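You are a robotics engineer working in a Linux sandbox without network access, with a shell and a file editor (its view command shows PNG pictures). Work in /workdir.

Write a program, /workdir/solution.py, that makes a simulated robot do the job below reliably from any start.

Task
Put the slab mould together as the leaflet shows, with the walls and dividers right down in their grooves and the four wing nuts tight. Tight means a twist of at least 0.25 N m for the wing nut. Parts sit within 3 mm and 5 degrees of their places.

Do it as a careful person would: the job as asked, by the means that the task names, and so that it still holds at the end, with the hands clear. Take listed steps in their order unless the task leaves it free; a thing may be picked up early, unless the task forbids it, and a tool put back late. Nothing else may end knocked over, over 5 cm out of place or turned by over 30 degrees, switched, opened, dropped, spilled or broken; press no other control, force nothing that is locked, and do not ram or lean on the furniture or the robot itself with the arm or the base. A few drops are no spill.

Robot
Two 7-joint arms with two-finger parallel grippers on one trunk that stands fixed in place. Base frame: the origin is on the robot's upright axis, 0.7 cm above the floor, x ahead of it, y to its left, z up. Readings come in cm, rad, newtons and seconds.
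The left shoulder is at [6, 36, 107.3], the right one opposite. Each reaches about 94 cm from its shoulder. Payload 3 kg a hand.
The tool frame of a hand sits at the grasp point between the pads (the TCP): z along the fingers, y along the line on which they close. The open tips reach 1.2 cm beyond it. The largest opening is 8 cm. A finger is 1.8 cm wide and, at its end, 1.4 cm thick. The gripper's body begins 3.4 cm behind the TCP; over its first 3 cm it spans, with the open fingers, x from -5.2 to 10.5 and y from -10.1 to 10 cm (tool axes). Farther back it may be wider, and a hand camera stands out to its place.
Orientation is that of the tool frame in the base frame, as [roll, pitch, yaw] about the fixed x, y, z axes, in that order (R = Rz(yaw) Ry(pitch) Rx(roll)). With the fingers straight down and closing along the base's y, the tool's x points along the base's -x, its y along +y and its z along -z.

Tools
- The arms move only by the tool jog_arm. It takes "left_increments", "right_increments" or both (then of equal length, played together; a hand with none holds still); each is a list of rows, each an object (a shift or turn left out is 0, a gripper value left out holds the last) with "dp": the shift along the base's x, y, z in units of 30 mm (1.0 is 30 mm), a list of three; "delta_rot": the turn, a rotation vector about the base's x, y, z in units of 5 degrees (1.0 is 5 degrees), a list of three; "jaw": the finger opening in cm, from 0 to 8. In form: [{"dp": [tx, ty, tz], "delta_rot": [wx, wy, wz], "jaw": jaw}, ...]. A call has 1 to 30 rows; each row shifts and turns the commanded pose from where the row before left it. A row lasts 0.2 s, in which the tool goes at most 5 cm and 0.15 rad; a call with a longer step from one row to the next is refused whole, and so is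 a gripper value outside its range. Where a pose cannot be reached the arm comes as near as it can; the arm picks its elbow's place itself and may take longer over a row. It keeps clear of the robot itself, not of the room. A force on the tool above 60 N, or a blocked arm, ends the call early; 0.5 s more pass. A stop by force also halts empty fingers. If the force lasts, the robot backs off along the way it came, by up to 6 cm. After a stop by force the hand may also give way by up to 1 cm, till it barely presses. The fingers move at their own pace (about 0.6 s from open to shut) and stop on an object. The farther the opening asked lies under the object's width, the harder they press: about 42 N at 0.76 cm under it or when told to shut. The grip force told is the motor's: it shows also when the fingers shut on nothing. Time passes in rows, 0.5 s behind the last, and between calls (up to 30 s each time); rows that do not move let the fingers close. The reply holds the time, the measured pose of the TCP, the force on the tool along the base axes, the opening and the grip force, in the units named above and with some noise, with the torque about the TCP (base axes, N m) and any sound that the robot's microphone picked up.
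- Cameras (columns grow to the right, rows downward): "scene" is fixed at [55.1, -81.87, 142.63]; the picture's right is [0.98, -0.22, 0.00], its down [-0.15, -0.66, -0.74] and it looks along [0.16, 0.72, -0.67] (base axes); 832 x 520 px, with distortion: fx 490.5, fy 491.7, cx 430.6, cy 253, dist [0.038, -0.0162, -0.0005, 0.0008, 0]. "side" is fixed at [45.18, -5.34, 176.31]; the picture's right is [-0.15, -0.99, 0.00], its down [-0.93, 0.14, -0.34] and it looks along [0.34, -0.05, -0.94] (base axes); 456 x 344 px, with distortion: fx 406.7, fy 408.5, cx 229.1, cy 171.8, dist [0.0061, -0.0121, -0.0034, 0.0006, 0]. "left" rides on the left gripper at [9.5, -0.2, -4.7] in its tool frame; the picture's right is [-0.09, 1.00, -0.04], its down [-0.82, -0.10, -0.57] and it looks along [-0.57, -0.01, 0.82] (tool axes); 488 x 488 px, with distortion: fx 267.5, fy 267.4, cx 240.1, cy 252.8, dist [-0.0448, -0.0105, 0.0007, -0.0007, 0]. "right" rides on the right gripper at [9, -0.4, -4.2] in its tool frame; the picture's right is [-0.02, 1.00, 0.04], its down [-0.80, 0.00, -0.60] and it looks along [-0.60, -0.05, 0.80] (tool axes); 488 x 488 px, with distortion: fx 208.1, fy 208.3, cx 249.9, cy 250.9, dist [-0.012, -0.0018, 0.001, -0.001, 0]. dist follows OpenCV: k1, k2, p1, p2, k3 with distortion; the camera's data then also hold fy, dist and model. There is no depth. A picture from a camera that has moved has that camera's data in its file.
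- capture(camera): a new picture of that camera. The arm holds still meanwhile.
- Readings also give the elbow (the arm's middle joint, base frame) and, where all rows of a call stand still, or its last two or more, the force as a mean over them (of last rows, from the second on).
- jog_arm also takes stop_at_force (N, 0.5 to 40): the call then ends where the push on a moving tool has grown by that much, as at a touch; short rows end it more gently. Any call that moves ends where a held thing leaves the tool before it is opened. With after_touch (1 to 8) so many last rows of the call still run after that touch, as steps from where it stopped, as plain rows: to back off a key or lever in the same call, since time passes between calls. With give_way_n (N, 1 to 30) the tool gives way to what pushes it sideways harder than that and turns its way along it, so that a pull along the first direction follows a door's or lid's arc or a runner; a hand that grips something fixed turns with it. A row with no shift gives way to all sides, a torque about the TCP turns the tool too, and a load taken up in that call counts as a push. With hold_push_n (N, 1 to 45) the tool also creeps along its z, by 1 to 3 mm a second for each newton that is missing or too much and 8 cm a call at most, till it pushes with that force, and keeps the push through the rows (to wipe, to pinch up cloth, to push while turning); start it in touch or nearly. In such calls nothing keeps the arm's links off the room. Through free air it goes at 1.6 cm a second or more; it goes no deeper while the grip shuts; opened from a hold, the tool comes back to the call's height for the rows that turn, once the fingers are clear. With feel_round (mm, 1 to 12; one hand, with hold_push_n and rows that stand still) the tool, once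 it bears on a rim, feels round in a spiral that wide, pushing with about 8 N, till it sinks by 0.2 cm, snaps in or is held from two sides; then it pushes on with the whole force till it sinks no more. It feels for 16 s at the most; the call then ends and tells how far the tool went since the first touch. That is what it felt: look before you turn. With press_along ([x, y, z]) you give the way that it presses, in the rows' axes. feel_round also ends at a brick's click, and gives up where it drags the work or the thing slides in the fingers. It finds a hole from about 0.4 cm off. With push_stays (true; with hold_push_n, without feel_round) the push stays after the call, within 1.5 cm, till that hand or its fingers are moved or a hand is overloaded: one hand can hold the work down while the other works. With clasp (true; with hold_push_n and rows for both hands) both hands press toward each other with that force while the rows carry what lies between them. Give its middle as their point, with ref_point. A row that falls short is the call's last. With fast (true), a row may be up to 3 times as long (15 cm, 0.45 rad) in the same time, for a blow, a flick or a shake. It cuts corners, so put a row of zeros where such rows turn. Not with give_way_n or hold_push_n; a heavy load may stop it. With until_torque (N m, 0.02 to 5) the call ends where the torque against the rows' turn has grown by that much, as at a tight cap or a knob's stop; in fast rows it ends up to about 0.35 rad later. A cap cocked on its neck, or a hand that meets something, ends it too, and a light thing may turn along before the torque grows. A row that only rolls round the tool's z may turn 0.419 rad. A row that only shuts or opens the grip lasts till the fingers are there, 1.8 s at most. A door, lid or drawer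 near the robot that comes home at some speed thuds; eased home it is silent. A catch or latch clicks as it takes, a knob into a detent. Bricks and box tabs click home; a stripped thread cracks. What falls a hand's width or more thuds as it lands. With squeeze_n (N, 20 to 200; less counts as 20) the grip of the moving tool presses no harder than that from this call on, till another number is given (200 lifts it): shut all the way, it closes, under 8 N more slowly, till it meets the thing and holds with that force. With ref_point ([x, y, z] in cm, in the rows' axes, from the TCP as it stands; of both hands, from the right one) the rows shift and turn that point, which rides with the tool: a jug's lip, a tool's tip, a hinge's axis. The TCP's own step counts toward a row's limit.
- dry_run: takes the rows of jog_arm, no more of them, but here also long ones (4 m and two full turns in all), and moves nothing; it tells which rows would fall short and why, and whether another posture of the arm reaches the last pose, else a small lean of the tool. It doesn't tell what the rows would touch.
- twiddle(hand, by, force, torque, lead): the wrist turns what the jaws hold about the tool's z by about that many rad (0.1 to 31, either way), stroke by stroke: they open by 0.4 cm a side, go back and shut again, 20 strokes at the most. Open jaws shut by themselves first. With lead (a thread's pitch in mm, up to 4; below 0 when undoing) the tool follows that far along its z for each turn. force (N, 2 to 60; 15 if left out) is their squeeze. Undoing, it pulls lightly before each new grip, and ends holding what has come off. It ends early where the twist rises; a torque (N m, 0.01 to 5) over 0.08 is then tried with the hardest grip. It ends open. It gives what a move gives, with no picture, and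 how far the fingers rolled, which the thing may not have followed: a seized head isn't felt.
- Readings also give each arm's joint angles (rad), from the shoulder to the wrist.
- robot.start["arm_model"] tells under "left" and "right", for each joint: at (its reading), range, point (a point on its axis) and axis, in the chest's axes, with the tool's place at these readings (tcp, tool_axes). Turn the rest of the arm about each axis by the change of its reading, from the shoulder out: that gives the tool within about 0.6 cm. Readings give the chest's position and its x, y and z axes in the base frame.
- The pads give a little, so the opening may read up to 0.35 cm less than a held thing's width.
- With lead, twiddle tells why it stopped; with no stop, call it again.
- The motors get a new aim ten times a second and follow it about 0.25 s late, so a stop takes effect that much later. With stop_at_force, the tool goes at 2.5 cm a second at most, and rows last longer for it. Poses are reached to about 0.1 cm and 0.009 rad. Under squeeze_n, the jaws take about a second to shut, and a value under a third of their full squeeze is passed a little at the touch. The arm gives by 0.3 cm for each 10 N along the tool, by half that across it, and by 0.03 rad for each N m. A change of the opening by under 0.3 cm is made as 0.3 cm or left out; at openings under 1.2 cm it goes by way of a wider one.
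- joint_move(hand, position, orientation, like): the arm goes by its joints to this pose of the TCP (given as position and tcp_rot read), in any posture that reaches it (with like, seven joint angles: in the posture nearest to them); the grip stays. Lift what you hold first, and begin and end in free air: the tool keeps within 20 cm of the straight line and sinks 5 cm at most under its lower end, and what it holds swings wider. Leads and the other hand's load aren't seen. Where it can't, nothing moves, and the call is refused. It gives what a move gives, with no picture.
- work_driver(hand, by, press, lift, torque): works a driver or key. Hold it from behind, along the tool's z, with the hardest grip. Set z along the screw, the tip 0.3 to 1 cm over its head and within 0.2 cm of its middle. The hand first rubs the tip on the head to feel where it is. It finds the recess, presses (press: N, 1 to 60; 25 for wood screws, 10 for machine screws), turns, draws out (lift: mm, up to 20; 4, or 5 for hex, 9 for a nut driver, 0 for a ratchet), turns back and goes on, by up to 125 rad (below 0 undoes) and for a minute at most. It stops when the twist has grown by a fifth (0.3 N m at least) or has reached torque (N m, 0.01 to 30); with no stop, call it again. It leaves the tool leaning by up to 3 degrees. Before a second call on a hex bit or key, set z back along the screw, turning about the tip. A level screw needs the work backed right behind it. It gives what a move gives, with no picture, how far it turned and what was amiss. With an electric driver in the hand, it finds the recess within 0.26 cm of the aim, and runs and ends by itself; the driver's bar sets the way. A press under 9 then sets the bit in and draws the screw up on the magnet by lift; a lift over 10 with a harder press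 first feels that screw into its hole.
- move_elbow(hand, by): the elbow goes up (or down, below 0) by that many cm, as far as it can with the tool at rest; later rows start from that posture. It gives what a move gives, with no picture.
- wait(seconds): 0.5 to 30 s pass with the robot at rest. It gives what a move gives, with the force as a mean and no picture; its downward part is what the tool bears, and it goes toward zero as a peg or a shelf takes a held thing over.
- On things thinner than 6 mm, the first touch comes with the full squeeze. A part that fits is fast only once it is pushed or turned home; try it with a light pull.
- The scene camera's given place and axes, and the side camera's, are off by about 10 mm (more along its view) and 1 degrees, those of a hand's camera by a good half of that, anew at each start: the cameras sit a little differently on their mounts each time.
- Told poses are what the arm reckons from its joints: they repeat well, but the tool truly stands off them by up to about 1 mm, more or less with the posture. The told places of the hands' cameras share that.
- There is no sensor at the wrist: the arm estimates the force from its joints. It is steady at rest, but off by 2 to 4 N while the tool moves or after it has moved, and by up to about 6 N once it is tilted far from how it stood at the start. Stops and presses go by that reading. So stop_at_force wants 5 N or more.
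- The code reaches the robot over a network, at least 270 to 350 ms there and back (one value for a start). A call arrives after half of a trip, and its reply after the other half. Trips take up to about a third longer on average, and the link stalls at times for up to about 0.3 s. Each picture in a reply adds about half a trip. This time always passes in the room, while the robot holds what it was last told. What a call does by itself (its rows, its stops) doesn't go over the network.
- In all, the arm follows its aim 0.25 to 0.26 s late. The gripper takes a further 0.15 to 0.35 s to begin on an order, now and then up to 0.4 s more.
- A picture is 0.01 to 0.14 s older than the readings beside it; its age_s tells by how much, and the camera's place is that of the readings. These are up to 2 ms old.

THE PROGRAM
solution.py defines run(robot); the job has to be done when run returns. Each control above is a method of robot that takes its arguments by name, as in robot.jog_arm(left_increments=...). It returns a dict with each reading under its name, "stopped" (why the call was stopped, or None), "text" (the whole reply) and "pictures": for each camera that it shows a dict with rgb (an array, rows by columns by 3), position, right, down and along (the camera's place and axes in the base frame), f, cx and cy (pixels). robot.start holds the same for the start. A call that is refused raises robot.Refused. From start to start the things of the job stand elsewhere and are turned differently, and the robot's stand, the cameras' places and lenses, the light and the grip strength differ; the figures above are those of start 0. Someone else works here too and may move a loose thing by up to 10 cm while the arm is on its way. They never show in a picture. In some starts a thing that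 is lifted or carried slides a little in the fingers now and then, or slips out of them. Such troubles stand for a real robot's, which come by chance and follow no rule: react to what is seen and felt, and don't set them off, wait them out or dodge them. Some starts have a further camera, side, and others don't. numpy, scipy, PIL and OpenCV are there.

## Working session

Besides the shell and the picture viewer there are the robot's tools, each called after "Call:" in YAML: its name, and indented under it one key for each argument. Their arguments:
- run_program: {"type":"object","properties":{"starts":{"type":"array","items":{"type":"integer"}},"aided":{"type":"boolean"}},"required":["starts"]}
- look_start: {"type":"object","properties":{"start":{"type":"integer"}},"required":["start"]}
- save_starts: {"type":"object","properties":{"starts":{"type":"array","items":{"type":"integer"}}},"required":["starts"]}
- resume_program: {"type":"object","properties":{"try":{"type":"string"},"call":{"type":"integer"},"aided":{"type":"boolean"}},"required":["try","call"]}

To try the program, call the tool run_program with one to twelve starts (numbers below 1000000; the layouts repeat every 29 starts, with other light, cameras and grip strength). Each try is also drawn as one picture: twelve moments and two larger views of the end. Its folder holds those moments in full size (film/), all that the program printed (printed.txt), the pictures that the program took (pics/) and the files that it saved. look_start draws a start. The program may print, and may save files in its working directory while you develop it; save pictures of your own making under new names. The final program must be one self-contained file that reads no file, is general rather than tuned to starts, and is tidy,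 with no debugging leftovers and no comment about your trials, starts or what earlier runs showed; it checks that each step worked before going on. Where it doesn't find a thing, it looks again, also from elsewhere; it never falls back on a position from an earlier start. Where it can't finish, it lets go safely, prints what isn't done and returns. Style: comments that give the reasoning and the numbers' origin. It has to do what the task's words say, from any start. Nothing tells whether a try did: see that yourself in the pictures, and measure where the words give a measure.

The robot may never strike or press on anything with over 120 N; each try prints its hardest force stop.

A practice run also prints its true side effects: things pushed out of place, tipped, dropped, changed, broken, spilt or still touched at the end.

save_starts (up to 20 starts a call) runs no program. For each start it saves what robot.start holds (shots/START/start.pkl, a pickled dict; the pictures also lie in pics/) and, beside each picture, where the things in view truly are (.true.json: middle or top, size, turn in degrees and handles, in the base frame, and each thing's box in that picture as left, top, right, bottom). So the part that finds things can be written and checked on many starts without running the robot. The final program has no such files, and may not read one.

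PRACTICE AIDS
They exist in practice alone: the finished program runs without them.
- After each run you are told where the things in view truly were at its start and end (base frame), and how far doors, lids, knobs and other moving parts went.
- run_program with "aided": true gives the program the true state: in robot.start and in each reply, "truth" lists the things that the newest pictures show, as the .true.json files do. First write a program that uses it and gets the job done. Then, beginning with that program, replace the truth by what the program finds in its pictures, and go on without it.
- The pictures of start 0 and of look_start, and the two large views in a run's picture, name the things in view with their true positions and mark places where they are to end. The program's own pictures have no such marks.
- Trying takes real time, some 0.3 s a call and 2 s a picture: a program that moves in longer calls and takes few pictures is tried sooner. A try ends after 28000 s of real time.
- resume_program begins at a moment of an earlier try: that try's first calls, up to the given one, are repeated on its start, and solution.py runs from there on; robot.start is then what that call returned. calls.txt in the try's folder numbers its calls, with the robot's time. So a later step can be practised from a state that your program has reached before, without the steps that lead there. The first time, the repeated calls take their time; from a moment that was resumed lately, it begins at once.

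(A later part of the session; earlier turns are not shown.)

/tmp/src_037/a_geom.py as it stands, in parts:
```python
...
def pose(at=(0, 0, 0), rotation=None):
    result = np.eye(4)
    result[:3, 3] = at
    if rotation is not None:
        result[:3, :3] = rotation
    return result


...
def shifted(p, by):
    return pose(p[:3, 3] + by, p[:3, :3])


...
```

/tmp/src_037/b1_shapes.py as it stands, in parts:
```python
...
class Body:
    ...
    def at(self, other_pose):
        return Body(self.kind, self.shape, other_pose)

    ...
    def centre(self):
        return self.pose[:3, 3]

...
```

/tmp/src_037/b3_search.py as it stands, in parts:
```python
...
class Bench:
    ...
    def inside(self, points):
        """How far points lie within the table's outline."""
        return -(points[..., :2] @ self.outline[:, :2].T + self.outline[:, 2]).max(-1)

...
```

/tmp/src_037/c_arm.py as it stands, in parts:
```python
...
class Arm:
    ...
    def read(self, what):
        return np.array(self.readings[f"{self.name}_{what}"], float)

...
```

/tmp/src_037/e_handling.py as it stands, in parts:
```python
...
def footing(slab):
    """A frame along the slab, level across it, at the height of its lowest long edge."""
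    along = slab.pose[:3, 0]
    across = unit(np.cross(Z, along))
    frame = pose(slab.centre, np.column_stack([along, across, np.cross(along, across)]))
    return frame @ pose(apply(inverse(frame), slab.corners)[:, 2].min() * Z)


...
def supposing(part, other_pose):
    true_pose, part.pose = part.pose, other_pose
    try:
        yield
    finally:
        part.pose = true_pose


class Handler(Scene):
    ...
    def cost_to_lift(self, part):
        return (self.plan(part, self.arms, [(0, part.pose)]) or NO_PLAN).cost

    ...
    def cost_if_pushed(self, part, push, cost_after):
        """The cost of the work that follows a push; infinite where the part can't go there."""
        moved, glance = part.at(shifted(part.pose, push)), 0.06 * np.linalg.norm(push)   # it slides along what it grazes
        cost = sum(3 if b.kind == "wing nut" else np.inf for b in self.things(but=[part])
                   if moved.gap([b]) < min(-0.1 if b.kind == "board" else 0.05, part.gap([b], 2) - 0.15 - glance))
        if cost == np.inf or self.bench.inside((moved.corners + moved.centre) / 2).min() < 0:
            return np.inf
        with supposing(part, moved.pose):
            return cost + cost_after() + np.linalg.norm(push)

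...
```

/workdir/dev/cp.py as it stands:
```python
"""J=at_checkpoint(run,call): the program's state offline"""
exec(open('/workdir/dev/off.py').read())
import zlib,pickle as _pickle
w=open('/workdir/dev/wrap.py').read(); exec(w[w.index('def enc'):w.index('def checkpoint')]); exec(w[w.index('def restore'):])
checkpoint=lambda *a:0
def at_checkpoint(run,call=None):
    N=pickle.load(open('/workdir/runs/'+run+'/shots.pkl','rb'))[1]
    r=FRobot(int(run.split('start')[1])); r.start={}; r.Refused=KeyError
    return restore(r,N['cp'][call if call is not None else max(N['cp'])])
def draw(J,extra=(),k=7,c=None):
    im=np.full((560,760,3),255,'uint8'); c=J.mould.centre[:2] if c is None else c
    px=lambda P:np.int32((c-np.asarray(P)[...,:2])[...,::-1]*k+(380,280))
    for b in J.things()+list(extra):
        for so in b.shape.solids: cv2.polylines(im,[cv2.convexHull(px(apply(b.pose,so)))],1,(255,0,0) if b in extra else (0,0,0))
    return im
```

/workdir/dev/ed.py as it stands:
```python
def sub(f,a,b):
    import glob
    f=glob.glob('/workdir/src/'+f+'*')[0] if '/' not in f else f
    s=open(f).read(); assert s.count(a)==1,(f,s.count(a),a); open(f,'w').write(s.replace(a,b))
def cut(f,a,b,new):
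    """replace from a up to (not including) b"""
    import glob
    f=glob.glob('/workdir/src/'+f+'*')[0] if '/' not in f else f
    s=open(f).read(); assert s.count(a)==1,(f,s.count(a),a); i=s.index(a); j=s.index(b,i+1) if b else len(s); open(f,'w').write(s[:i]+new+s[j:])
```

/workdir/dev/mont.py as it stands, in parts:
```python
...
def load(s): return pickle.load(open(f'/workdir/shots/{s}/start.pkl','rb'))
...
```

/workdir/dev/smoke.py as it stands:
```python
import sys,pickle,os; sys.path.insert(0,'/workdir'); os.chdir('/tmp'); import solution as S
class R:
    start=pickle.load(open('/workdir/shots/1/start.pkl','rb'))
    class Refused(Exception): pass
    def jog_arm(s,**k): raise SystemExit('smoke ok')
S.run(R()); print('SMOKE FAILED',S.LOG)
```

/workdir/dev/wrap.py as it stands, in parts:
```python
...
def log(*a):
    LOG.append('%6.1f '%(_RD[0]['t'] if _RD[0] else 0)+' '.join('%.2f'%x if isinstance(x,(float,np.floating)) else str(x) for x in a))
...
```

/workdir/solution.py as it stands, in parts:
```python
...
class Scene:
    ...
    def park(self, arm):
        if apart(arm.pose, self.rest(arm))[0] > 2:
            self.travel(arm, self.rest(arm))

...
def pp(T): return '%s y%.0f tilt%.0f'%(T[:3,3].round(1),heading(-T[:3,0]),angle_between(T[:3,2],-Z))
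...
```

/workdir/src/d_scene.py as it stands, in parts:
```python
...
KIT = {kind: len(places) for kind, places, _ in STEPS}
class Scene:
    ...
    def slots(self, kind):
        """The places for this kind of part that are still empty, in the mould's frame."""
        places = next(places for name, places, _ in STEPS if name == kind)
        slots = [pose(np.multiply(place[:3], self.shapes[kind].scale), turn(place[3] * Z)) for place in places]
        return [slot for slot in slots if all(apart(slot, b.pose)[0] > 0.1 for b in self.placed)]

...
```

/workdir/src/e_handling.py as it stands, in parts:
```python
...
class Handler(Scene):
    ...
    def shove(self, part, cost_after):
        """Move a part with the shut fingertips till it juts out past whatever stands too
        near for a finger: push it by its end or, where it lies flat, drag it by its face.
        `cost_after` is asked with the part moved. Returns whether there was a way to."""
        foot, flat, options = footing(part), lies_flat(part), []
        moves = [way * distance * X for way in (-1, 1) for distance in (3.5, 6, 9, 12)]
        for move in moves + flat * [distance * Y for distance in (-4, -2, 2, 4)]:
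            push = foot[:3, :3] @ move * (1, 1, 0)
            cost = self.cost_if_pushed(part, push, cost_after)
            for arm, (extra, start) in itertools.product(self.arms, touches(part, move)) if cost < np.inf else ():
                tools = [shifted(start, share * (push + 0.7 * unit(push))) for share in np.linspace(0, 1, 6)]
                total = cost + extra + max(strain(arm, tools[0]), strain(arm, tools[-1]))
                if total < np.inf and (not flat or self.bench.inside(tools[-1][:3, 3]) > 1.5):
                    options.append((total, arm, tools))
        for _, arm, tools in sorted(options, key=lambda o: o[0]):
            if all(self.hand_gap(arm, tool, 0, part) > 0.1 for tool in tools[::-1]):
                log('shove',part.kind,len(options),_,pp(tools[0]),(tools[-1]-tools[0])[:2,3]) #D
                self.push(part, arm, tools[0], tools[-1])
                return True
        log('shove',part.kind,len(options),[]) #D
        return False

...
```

```bash
cd /workdir && cat dev/lost.py dev/cachelost.py dev/plan31.py; ls dev/cases | tr '\n' ' '; export OMP_NUM_THREADS=1; (timeout 550 python3 dev/planlost.py 0 > /tmp/p0.txt 2>&1 & timeout 550 python3 dev/planlost.py 1 > /tmp/p1.txt 2>&1; wait); cat /tmp/p0.txt /tmp/p1.txt | sort -n | grep -c .; cat /tmp/p0.txt /tmp/p1.txt | sort -n | grep "TROUBLE\|Error" | cut -c1-200
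```

```text
"""cases(): every recorded search for a lost slab, as (run, call, kind)"""
import sys,re; _a=sys.argv; sys.argv=['x']
exec(open('/workdir/dev/cp.py').read()); sys.argv=_a
def cases(pat='02[4-8]*'):
    out=[]
    for f in sorted(glob.glob(f'/workdir/runs/{pat}/log.txt')):
        L=open(f).read().split('\n'); cp=None; seen=0; last=None
        for i,l in enumerate(L):
            m=re.search(r'CHECKPOINT (\d+) \(\'([a-z ]+)',l)
            if m: cp=(int(m[1]),m[2],float(l.split()[0]))
            if 'CHECKPOINT' in l and not m: cp=None
            if ' pick ' in l or ' shove ' in l and '[]' not in l: seen=0
            if ' board ' in l and cp and not seen:
                seen=1; out.append((f.split('/')[-2],*cp,float(l.split()[0])))
    return out
def load_case(c,upto=0):
    run,call,kind,t0,t1=c; J=at_checkpoint(run,call); V,arms=load_views('/workdir/runs/'+run,t0,t1+.05+upto)
    for a in J.arms:
        arms[a.name].mount,arms[a.name].white=a.mount,a.white
        if a.load and a.opening<max(.12,a.load_width-.5): a.load=None
    return J,[v for v in V if v]
if __name__=='__main__' and len(sys.argv)>1 and sys.argv[1]=='list':
    for i,c in enumerate(cases()): print(i,c)
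exec(open('/workdir/dev/lost.py').read().split("if __name__")[0])
C=cases(); os.makedirs('/workdir/dev/cases',exist_ok=True)
for i in range(len(C))[int(sys.argv[1])::2]:
    c=C[i]; J,views=load_case(c); log=lambda *a:0
    try: J.locate_mould(views)
    except Trouble: print(i,'no mould'); continue
    for p in J.loose:
        if p.kind!='wing nut': J.refit(p,views)
    J.update(views)
    pickle.dump(([(b.kind,b.pose) for b in J.loose],J.mould.pose),open('/workdir/dev/cases/%s_%d.pkl'%c[:2],'wb'))
    if J.missing(): print(i,c[:3],J.missing())
import sys; _a=sys.argv; sys.argv=['x']
exec(open('/workdir/dev/planlost.py').read()); sys.argv=_a
C=[('031_start174',367),('031_start174',632),('031_start181',565),('031_start167',565),('031_start172',611)]
for i,c in enumerate(C):
    J=at_checkpoint(*c); pickle.dump(([(b.kind,b.pose) for b in J.loose if b.centre[0]<93 or 'div' not in b.kind],J.mould.pose),open('/workdir/dev/cases/%s_%d.pkl'%c,'wb'))
    J=cached(i); kind=next(k for k in KIT if J.slots(k)); t=time.time(); bad=0; log=lambda *a:0
    for _ in range(7):
        if not J.slots(kind) or bad>1: break
        try: J.slab_step(kind)
        except Trouble as e: J.said.append('TROUBLE '+str(e)[:22]); bad+=1
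    print(c,kind,J.said,'%.0fs'%(time.time()-t),flush=True)
027_start117_90.pkl 028_start146_118.pkl 028_start146_224.pkl 028_start146_359.pkl 028_start146_518.pkl 028_start147_269.pkl 028_start147_342.pkl 028_start147_433.pkl 028_start147_554.pkl 028_start148_93.pkl 028_start150_228.pkl 028_start150_385.pkl 028_start150_517.pkl 028_start150_669.pkl 028_start150_718.pkl 028_start150_97.pkl 028_start151_200.pkl 028_start151_244.pkl 028_start151_320.pkl 028_start151_470.pkl 028_start151_568.pkl 028_start151_693.pkl 028_start151_749.pkl 028_start153_178.pkl 028_start153_322.pkl 028_start155_141.pkl 028_start155_300.pkl 028_start155_564.pkl 028_start159_124.pkl 028_start159_351.pkl 028_start159_431.pkl 028_start160_207.pkl 028_start160_285.pkl 028_start160_469.pkl 028_start160_576.pkl 028_start160_695.pkl 028_start161_178.pkl 028_start161_341.pkl 028_start161_423.pkl 028_start162_181.pkl 028_start162_268.pkl 028_start162_337.pkl 028_start162_425.pkl 028_start162_605.pkl 028_start163_252.pkl 028_start163_386.pkl 028_start163_453.pkl 028_start163_95.pkl 031_start167_565.pkl 031_start172_611.pkl 031_start174_367.pkl 031_start174_632.pkl 031_start181_565.pkl 48
7 147 clamp bar [ 75 -40  77] [0. 0. 1.] ['pick r 2', 'IN', 'TROUBLE no clamp bar is to be ', 'TROUBLE no clamp bar is to be '] 0s
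9 148 long wall [75 30 77] [ 0.  -0.4  0.9] ['TROUBLE no way to move', 'push [9.4 2.4]', 'push [4.1 1. ]', 'pick l 13', 'IN', 'pick l 3', 'IN'] 153s
10 150 long wall [70 34 76] [-0.  -0.4  0.9] ['TROUBLE no way to move', 'push [ 9.7 -0.5]', 'pick l 10', 'IN', 'pick l 2', 'IN'] 91s
35 160 clamp bar [ 74 -31  75] [ 0.  -0.1  1. ] ['pick r 2', 'IN', 'TROUBLE no clamp bar is to be ', 'TROUBLE no clamp bar is to be '] 1s
```

```bash
cd /workdir && export OMP_NUM_THREADS=1; sed -i "s/('031_start172',611)\]/('031_start172',611),('037_start278',413)]/" dev/plan31.py; (timeout 550 python3 dev/plan31.py > /tmp/p0.txt 2>&1 &) ; for s in 166 167 168 169 170 171 172 173 174 178 181 183; do echo $s $(grep -c "slipped\|left the tool\|did not arrive" runs/031_start$s/log.txt) $(grep "TROUBLE\| DONE" runs/031_start$s/log.txt | grep -v "try:\|MAX_" | tail -1) $(grep CHECKPOINT runs/031_start$s/log.txt | tail -1); done | cut -c1-200; cat > /tmp/a.py <<'EOF'
exec(open('/workdir/dev/cp.py').read())
ims=[]
for c in [('031_start174',367),('031_start174',632),('031_start181',565),('031_start167',565),('031_start172',611),('031_start173',None)]:
    J=at_checkpoint(*c); kind=next((k for k in KIT if J.slots(k)),None)
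    P=[b for b in J.loose if b.kind==kind]; print(c,kind,[(b.centre.round(1),b.pose[2,:3].round(2)) for b in P])
    ims.append(draw(J,P,k=6,c=np.array([70,-5]))[130:430,100:660])
cv2.imwrite('/workdir/dev/v.png',np.vstack([np.hstack(ims[i:i+2]) for i in (0,2,4)]))
EOF
python3 /tmp/a.py; sleep 100; cat /tmp/p0.txt
```

```text
166 5 3004.2 DONE 2971.0 CHECKPOINT 1211 ('tighten',) cpu 295
167 5 1892.4 TROUBLE found no way to stand the white divider up 1861.4 CHECKPOINT 662 ('white divider',) cpu 322
168 2 2827.2 DONE 2796.4 CHECKPOINT 1193 ('tighten',) cpu 291
169 6 2714.0 TROUBLE found no way to move the wing nut 2687.4 CHECKPOINT 1058 ('wing nut',) cpu 361
170 4 3043.2 DONE 3004.2 CHECKPOINT 1150 ('tighten',) cpu 395
171 0 3345.9 DONE 3313.0 CHECKPOINT 1344 ('tighten',) cpu 291
172 5 2385.0 TROUBLE no long wall is to be seen 2248.8 CHECKPOINT 843 ('long wall',) cpu 414
173 2 3025.6 TROUBLE found no way to move the blue divider 2896.8 CHECKPOINT 897 ('blue divider',) cpu 1049
174 4 2063.3 TROUBLE found no way to stand the white divider up 2027.1 CHECKPOINT 656 ('white divider',) cpu 617
178 5 3153.0 DONE 3127.2 CHECKPOINT 1286 ('tighten',) cpu 328
181 3 1882.2 TROUBLE found no way to stand the white divider up 1851.7 CHECKPOINT 643 ('white divider',) cpu 352
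183 3 3596.7 DONE 3565.7 CHECKPOINT 1496 ('tighten',) cpu 379
('031_start174', 367) white divider [(array([ 69.1, -31.2,  76.1]), array([-0.  , -0.64,  0.77])), (array([ 69.2, -29.2,  76.5]), array([-0.  ,  0.03,  1.  ]))]
('031_start174', 632) white divider [(array([ 68.3, -27.1,  74.8]), array([ 0.  , -0.82,  0.57]))]
('031_start181', 565) white divider [(array([ 77.1, -23.2,  75.5]), array([-0.  , -0.88, -0.48])), (array([ 94.2, -16.4,  77.1]), array([0.01, 0.71, 0.71]))]
('031_start167', 565) white divider [(array([ 69.7, -19.2,  73.2]), array([-0.  , -1.  , -0.02]))]
('031_start172', 611) clamp bar [(array([ 81.3, -44. ,  76.6]), array([0.04, 0.85, 0.53]))]
('031_start173', None) blue divider [(array([68.8, -4.6, 81.3]), array([ 0.  ,  0.01, -1.  ])), (array([68.8, -2. , 79. ]), array([-0.  , -0.02, -1.  ]))]
('031_start174', 367) white divider ['push [ 6.7 -0.7]', 'push [ 4.2 -0.4]', 'pick r 6', 'IN', 'pick r 4', 'IN'] 41s
('031_start174', 632) white divider ['push [-12.6   1.1]', 'handover 3 5', 'IN'] 10s
('031_start181', 565) white divider ['push [-0.5 -2.7]', 'push [ 4.1 -0.8]', 'TROUBLE found no way to stand ', 'TROUBLE found no way to stand '] 30s
('031_start167', 565) white divider ['push [-12.5   2.4]', 'handover 3 0', 'IN'] 7s
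('031_start172', 611) clamp bar ['handover 2 7', 'IN'] 3s
('037_start278', 413) blue divider ['TROUBLE found no way to stand ', 'TROUBLE found no way to stand '] 9s
```

View /workdir/dev/v.png

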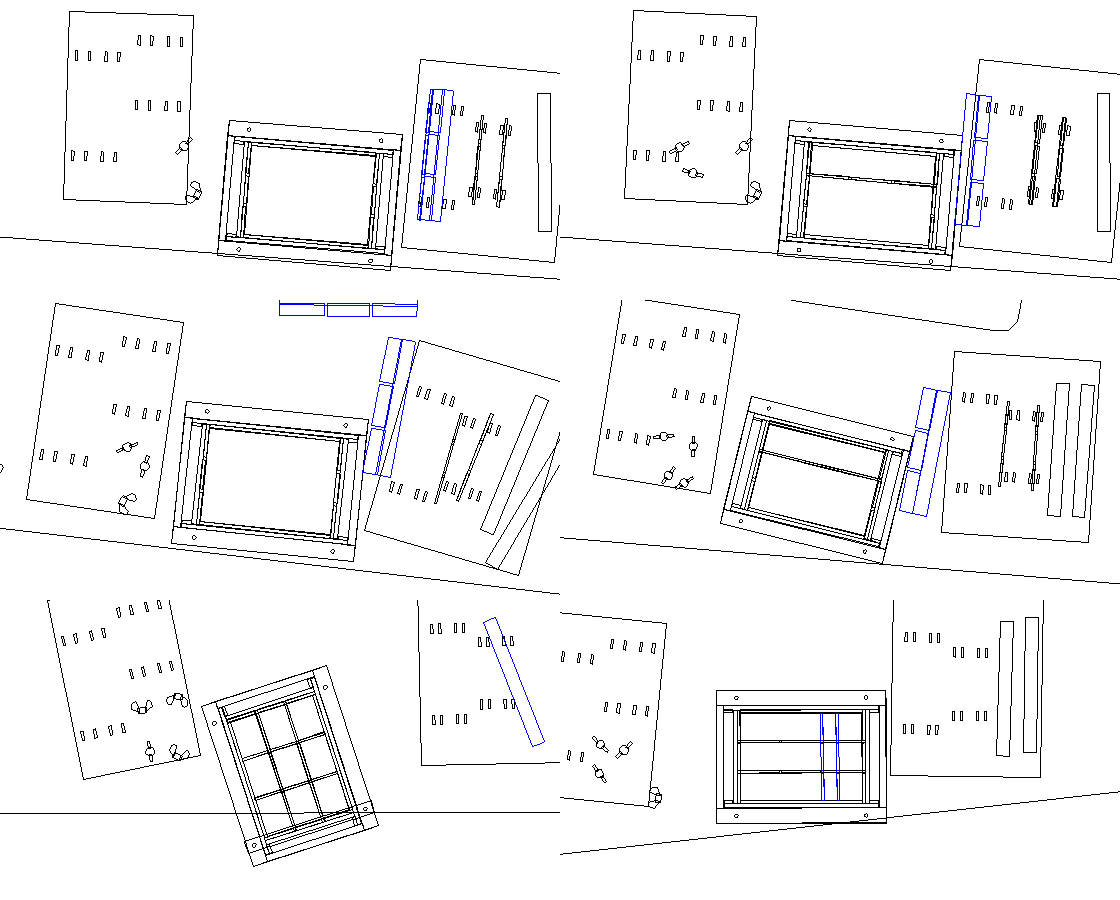

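```bash
cd /workdir && export OMP_NUM_THREADS=1; cat > /tmp/e.py <<'EOF'
exec(open('dev/ed.py').read())
sub('e_','''for distance in (3.5, 6, 9, 12)]''','''for distance in (3.5, 6, 9, 12) + flat * (13.5, 15, 17, 20)]''')
EOF
python3 /tmp/e.py; cat > /tmp/a.py <<'EOF'
exec(open('/workdir/dev/cp.py').read())
J=at_checkpoint('037_start278')
p=[b for b in J.loose if b.kind=='blue divider'][0]
foot=footing(p)
for d in (12,13,13.5,14,15,16,17):
    push=foot[:3,:3]@(d*X)*(1,1,0); moved=p.at(shifted(p.pose,push))
    with supposing(p,moved.pose): c=J.cost_to_lift(p)
    print(d,push,c,J.bench.inside((moved.corners + moved.centre) / 2).min(),J.bench.inside(moved.centre))
EOF
python3 /tmp/a.py; timeout 500 python3 dev/plan31.py; for f in runs/0{22,24,25,32,37}_*/log.txt; do awk -v f=$f '/ pick /{k=$4" "$5} /TROUBLE.*(slipped|did not arrive: stopped)/{print k}' $f; done | sort | uniq -c
```

```text
12 [-11.941   1.187   0.   ] inf 2.5802064241167315 6.32375008527471
13 [-12.936   1.286   0.   ] inf 1.5889872173104962 5.332530878468468
13.5 [-13.433   1.336   0.   ] inf 1.0933776139073714 4.836921275065343
14 [-13.931   1.385   0.   ] inf 0.5977680105042467 4.3413116716622255
15 [-14.926   1.484   0.   ] 3.9902372410064846 -0.39345119630200287 3.350092464855976
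16 [-15.921   1.583   0.   ] 1.9902372410064848 -1.3846704031082453 2.3588732580497336
17 [-16.916   1.682   0.   ] 1.754203609171777 -2.3758896099144877 1.3676540512434912
('031_start174', 367) white divider ['push [ 6.7 -0.7]', 'push [ 4.2 -0.4]', 'pick r 6', 'IN', 'pick r 4', 'IN'] 40s
('031_start174', 632) white divider ['push [-12.6   1.1]', 'handover 3 5', 'IN'] 12s
('031_start181', 565) white divider ['push [-20.3   3.8]', 'handover 3 0', 'IN', 'TROUBLE no white divider is to', 'TROUBLE no white divider is to'] 9s
('031_start167', 565) white divider ['push [-12.5   2.4]', 'handover 3 0', 'IN'] 8s
('031_start172', 611) clamp bar ['handover 2 7', 'IN'] 3s
('037_start278', 413) blue divider ['TROUBLE found no way to stand ', 'TROUBLE found no way to stand '] 11s
      3 blue divider
      1 clamp bar
      6 long wall
      4 short wall
      4 white divider
     11 wing nut
```

```bash
cd /workdir; export OMP_NUM_THREADS=1; cat > /tmp/e.py <<'EOF'
exec(open('dev/ed.py').read())
sub('e_','''        if cost == np.inf or self.bench.inside((moved.corners + moved.centre) / 2).min() < 0:
''','''        # It may jut over the table's edge as long as its middle stays well within.
        if cost == np.inf or self.bench.inside(moved.centre) < min(3, self.bench.inside(part.centre)):
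''')
EOF
grep -q "as long as its middle stays" src/e_handling.py || python3 /tmp/e.py; (timeout 500 python3 dev/plan31.py > /tmp/p0.txt 2>&1 &); cat > /tmp/a.py <<'EOF'
import pickle,glob,re,numpy as np
np.set_printoptions(suppress=True,precision=0)
for f in sorted(sum((glob.glob(f'/workdir/runs/0{k}_*/log.txt') for k in (22,24,25,28,31,32,37)),[])):
    L=open(f).read().split('\n'); k=None; hits=[]
    for i,l in enumerate(L):
        if ' pick ' in l: k=l
        if re.search('TROUBLE.*did not arrive: stopped',l) and k and 'wing nut' in k:
            fd=next((x for x in L[i:] if 'found wing nut' in x),'')
            hits.append((k,float(l.split()[0]),fd))
    if not hits: continue
    N=pickle.load(open(f.replace('log.txt','shots.pkl'),'rb'))[1]
    for k,t,fd in hits:
        c=min(N['calls'],key=lambda c:abs(c[1]-t))
        print(f.split('/')[-2],'pick',re.search(r'\[.*?\]',k)[0],'slip at',c[6][:3,3],'->',re.sub(r' +',' ',fd[22:110]),'DONE' if any(x.endswith(' DONE') for x in L) else '')
EOF
python3 /tmp/a.py; sleep 80; cat /tmp/p0.txt
```

```text
024_start100 pick [59.5 28.3 76.3] slip at [59. 29. 78.] -> t (array([61.38, 31.13, 75.18]), 75, array([0., 0., 1.])) DONE
024_start114 pick [69.7 16.7 76.4] slip at [69. 13. 87.] -> t (array([69.3 , 15.07, 76.13]), 176, array([0., 0., 1.])) 
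024_start98 pick [63.  26.1 77.3] slip at [66. 28. 82.] -> t (array([66.87, 28.74, 76.85]), 126, array([0., 0., 1.])) DONE
028_start151 pick [78.2 47.9 74.7] slip at [74. 42. 78.] -> t (array([73.39, 40.41, 73.92]), -90, array([ 0. , 0.91, -0.42])) 
031_start166 pick [62.  23.5 76. ] slip at [68. 34. 80.] -> t (array([66.68, 31.64, 75.99]), -137, array([ 0.19, 0.89, -0.42])) DONE
031_start178 pick [70.2 26.6 77.1] slip at [66. 13. 88.] -> t (array([63.63, 20.03, 75.54]), 110, array([-0.03, 0.91, -0.42])) DONE
032_start207 pick [75.  31.5 77.2] slip at [68. 15. 88.] -> t (array([69.54, 18.3 , 75.91]), 115, array([0., 0., 1.])) DONE
032_start207 pick [72.3 32.  77.2] slip at [72. 32. 80.] -> t (array([72.32, 32.03, 76.71]), 145, array([0., 0., 1.])) DONE
037_start267 pick [70.9 32.  75.6] slip at [74. 31. 81.] -> t (array([60.33, 39.79, 73.97]), 121, array([0.09, 1. , 0. ])) DONE
037_start267 pick [76.4 30.  75.4] slip at [76. 30. 86.] -> t (array([76.43, 29.91, 75.04]), -5, array([0., 0., 1.])) DONE
037_start274 pick [71.2 23.1 76.1] slip at [70. 24. 80.] -> t (array([71.32, 22.03, 74.85]), 86, array([0.22, 0.97, 0. ])) DONE
037_start279 pick [63.4 35.4 75.2] slip at [63. 35. 77.] -> t (array([63.37, 35.22, 74.53]), 7, array([ 0.01, 0.91, -0.42])) DONE
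('031_start174', 367) white divider ['push [ 6.7 -0.7]', 'push [ 4.2 -0.4]', 'pick r 6', 'IN', 'pick r 4', 'IN'] 39s
('031_start174', 632) white divider ['push [-12.6   1.1]', 'handover 3 5', 'IN'] 12s
('031_start181', 565) white divider ['push [-20.3   3.8]', 'handover 3 0', 'IN', 'TROUBLE no white divider is to', 'TROUBLE no white divider is to'] 9s
('031_start167', 565) white divider ['push [-12.5   2.4]', 'handover 3 0', 'IN'] 9s
('031_start172', 611) clamp bar ['handover 2 7', 'IN'] 3s
('037_start278', 413) blue divider ['push [-15.6   1.6]', 'handover 4 2', 'IN'] 4s
```

```bash
cd /workdir; export OMP_NUM_THREADS=1; cat build.sh; ./build.sh; python3 dev/smoke.py | tail -5; cat > /tmp/a.py <<'EOF'
exec(open('/workdir/dev/cp.py').read())
J=at_checkpoint('037_start280'); L,R=J.arms
J.travel=lambda a,g,o=None: print('travel',a.name,pp(g))
J.park(L); print('parked without trouble')
EOF
python3 /tmp/a.py; grep -c "BLOB=\|truth" solution.py; rm -rf /tmp/src_038; cp -r src /tmp/src_038
```

```text
#!/bin/bash
cd /workdir; cat src/[a-f]*.py dev/wrap.py ${1:-dev/main.py} > solution.py; python3 -c "import solution"; python3 -m pyflakes solution.py 2>/dev/null | head
travel left [ 41.   34.  104.3] y-0 tilt0
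parked without trouble
0smoke ok
```

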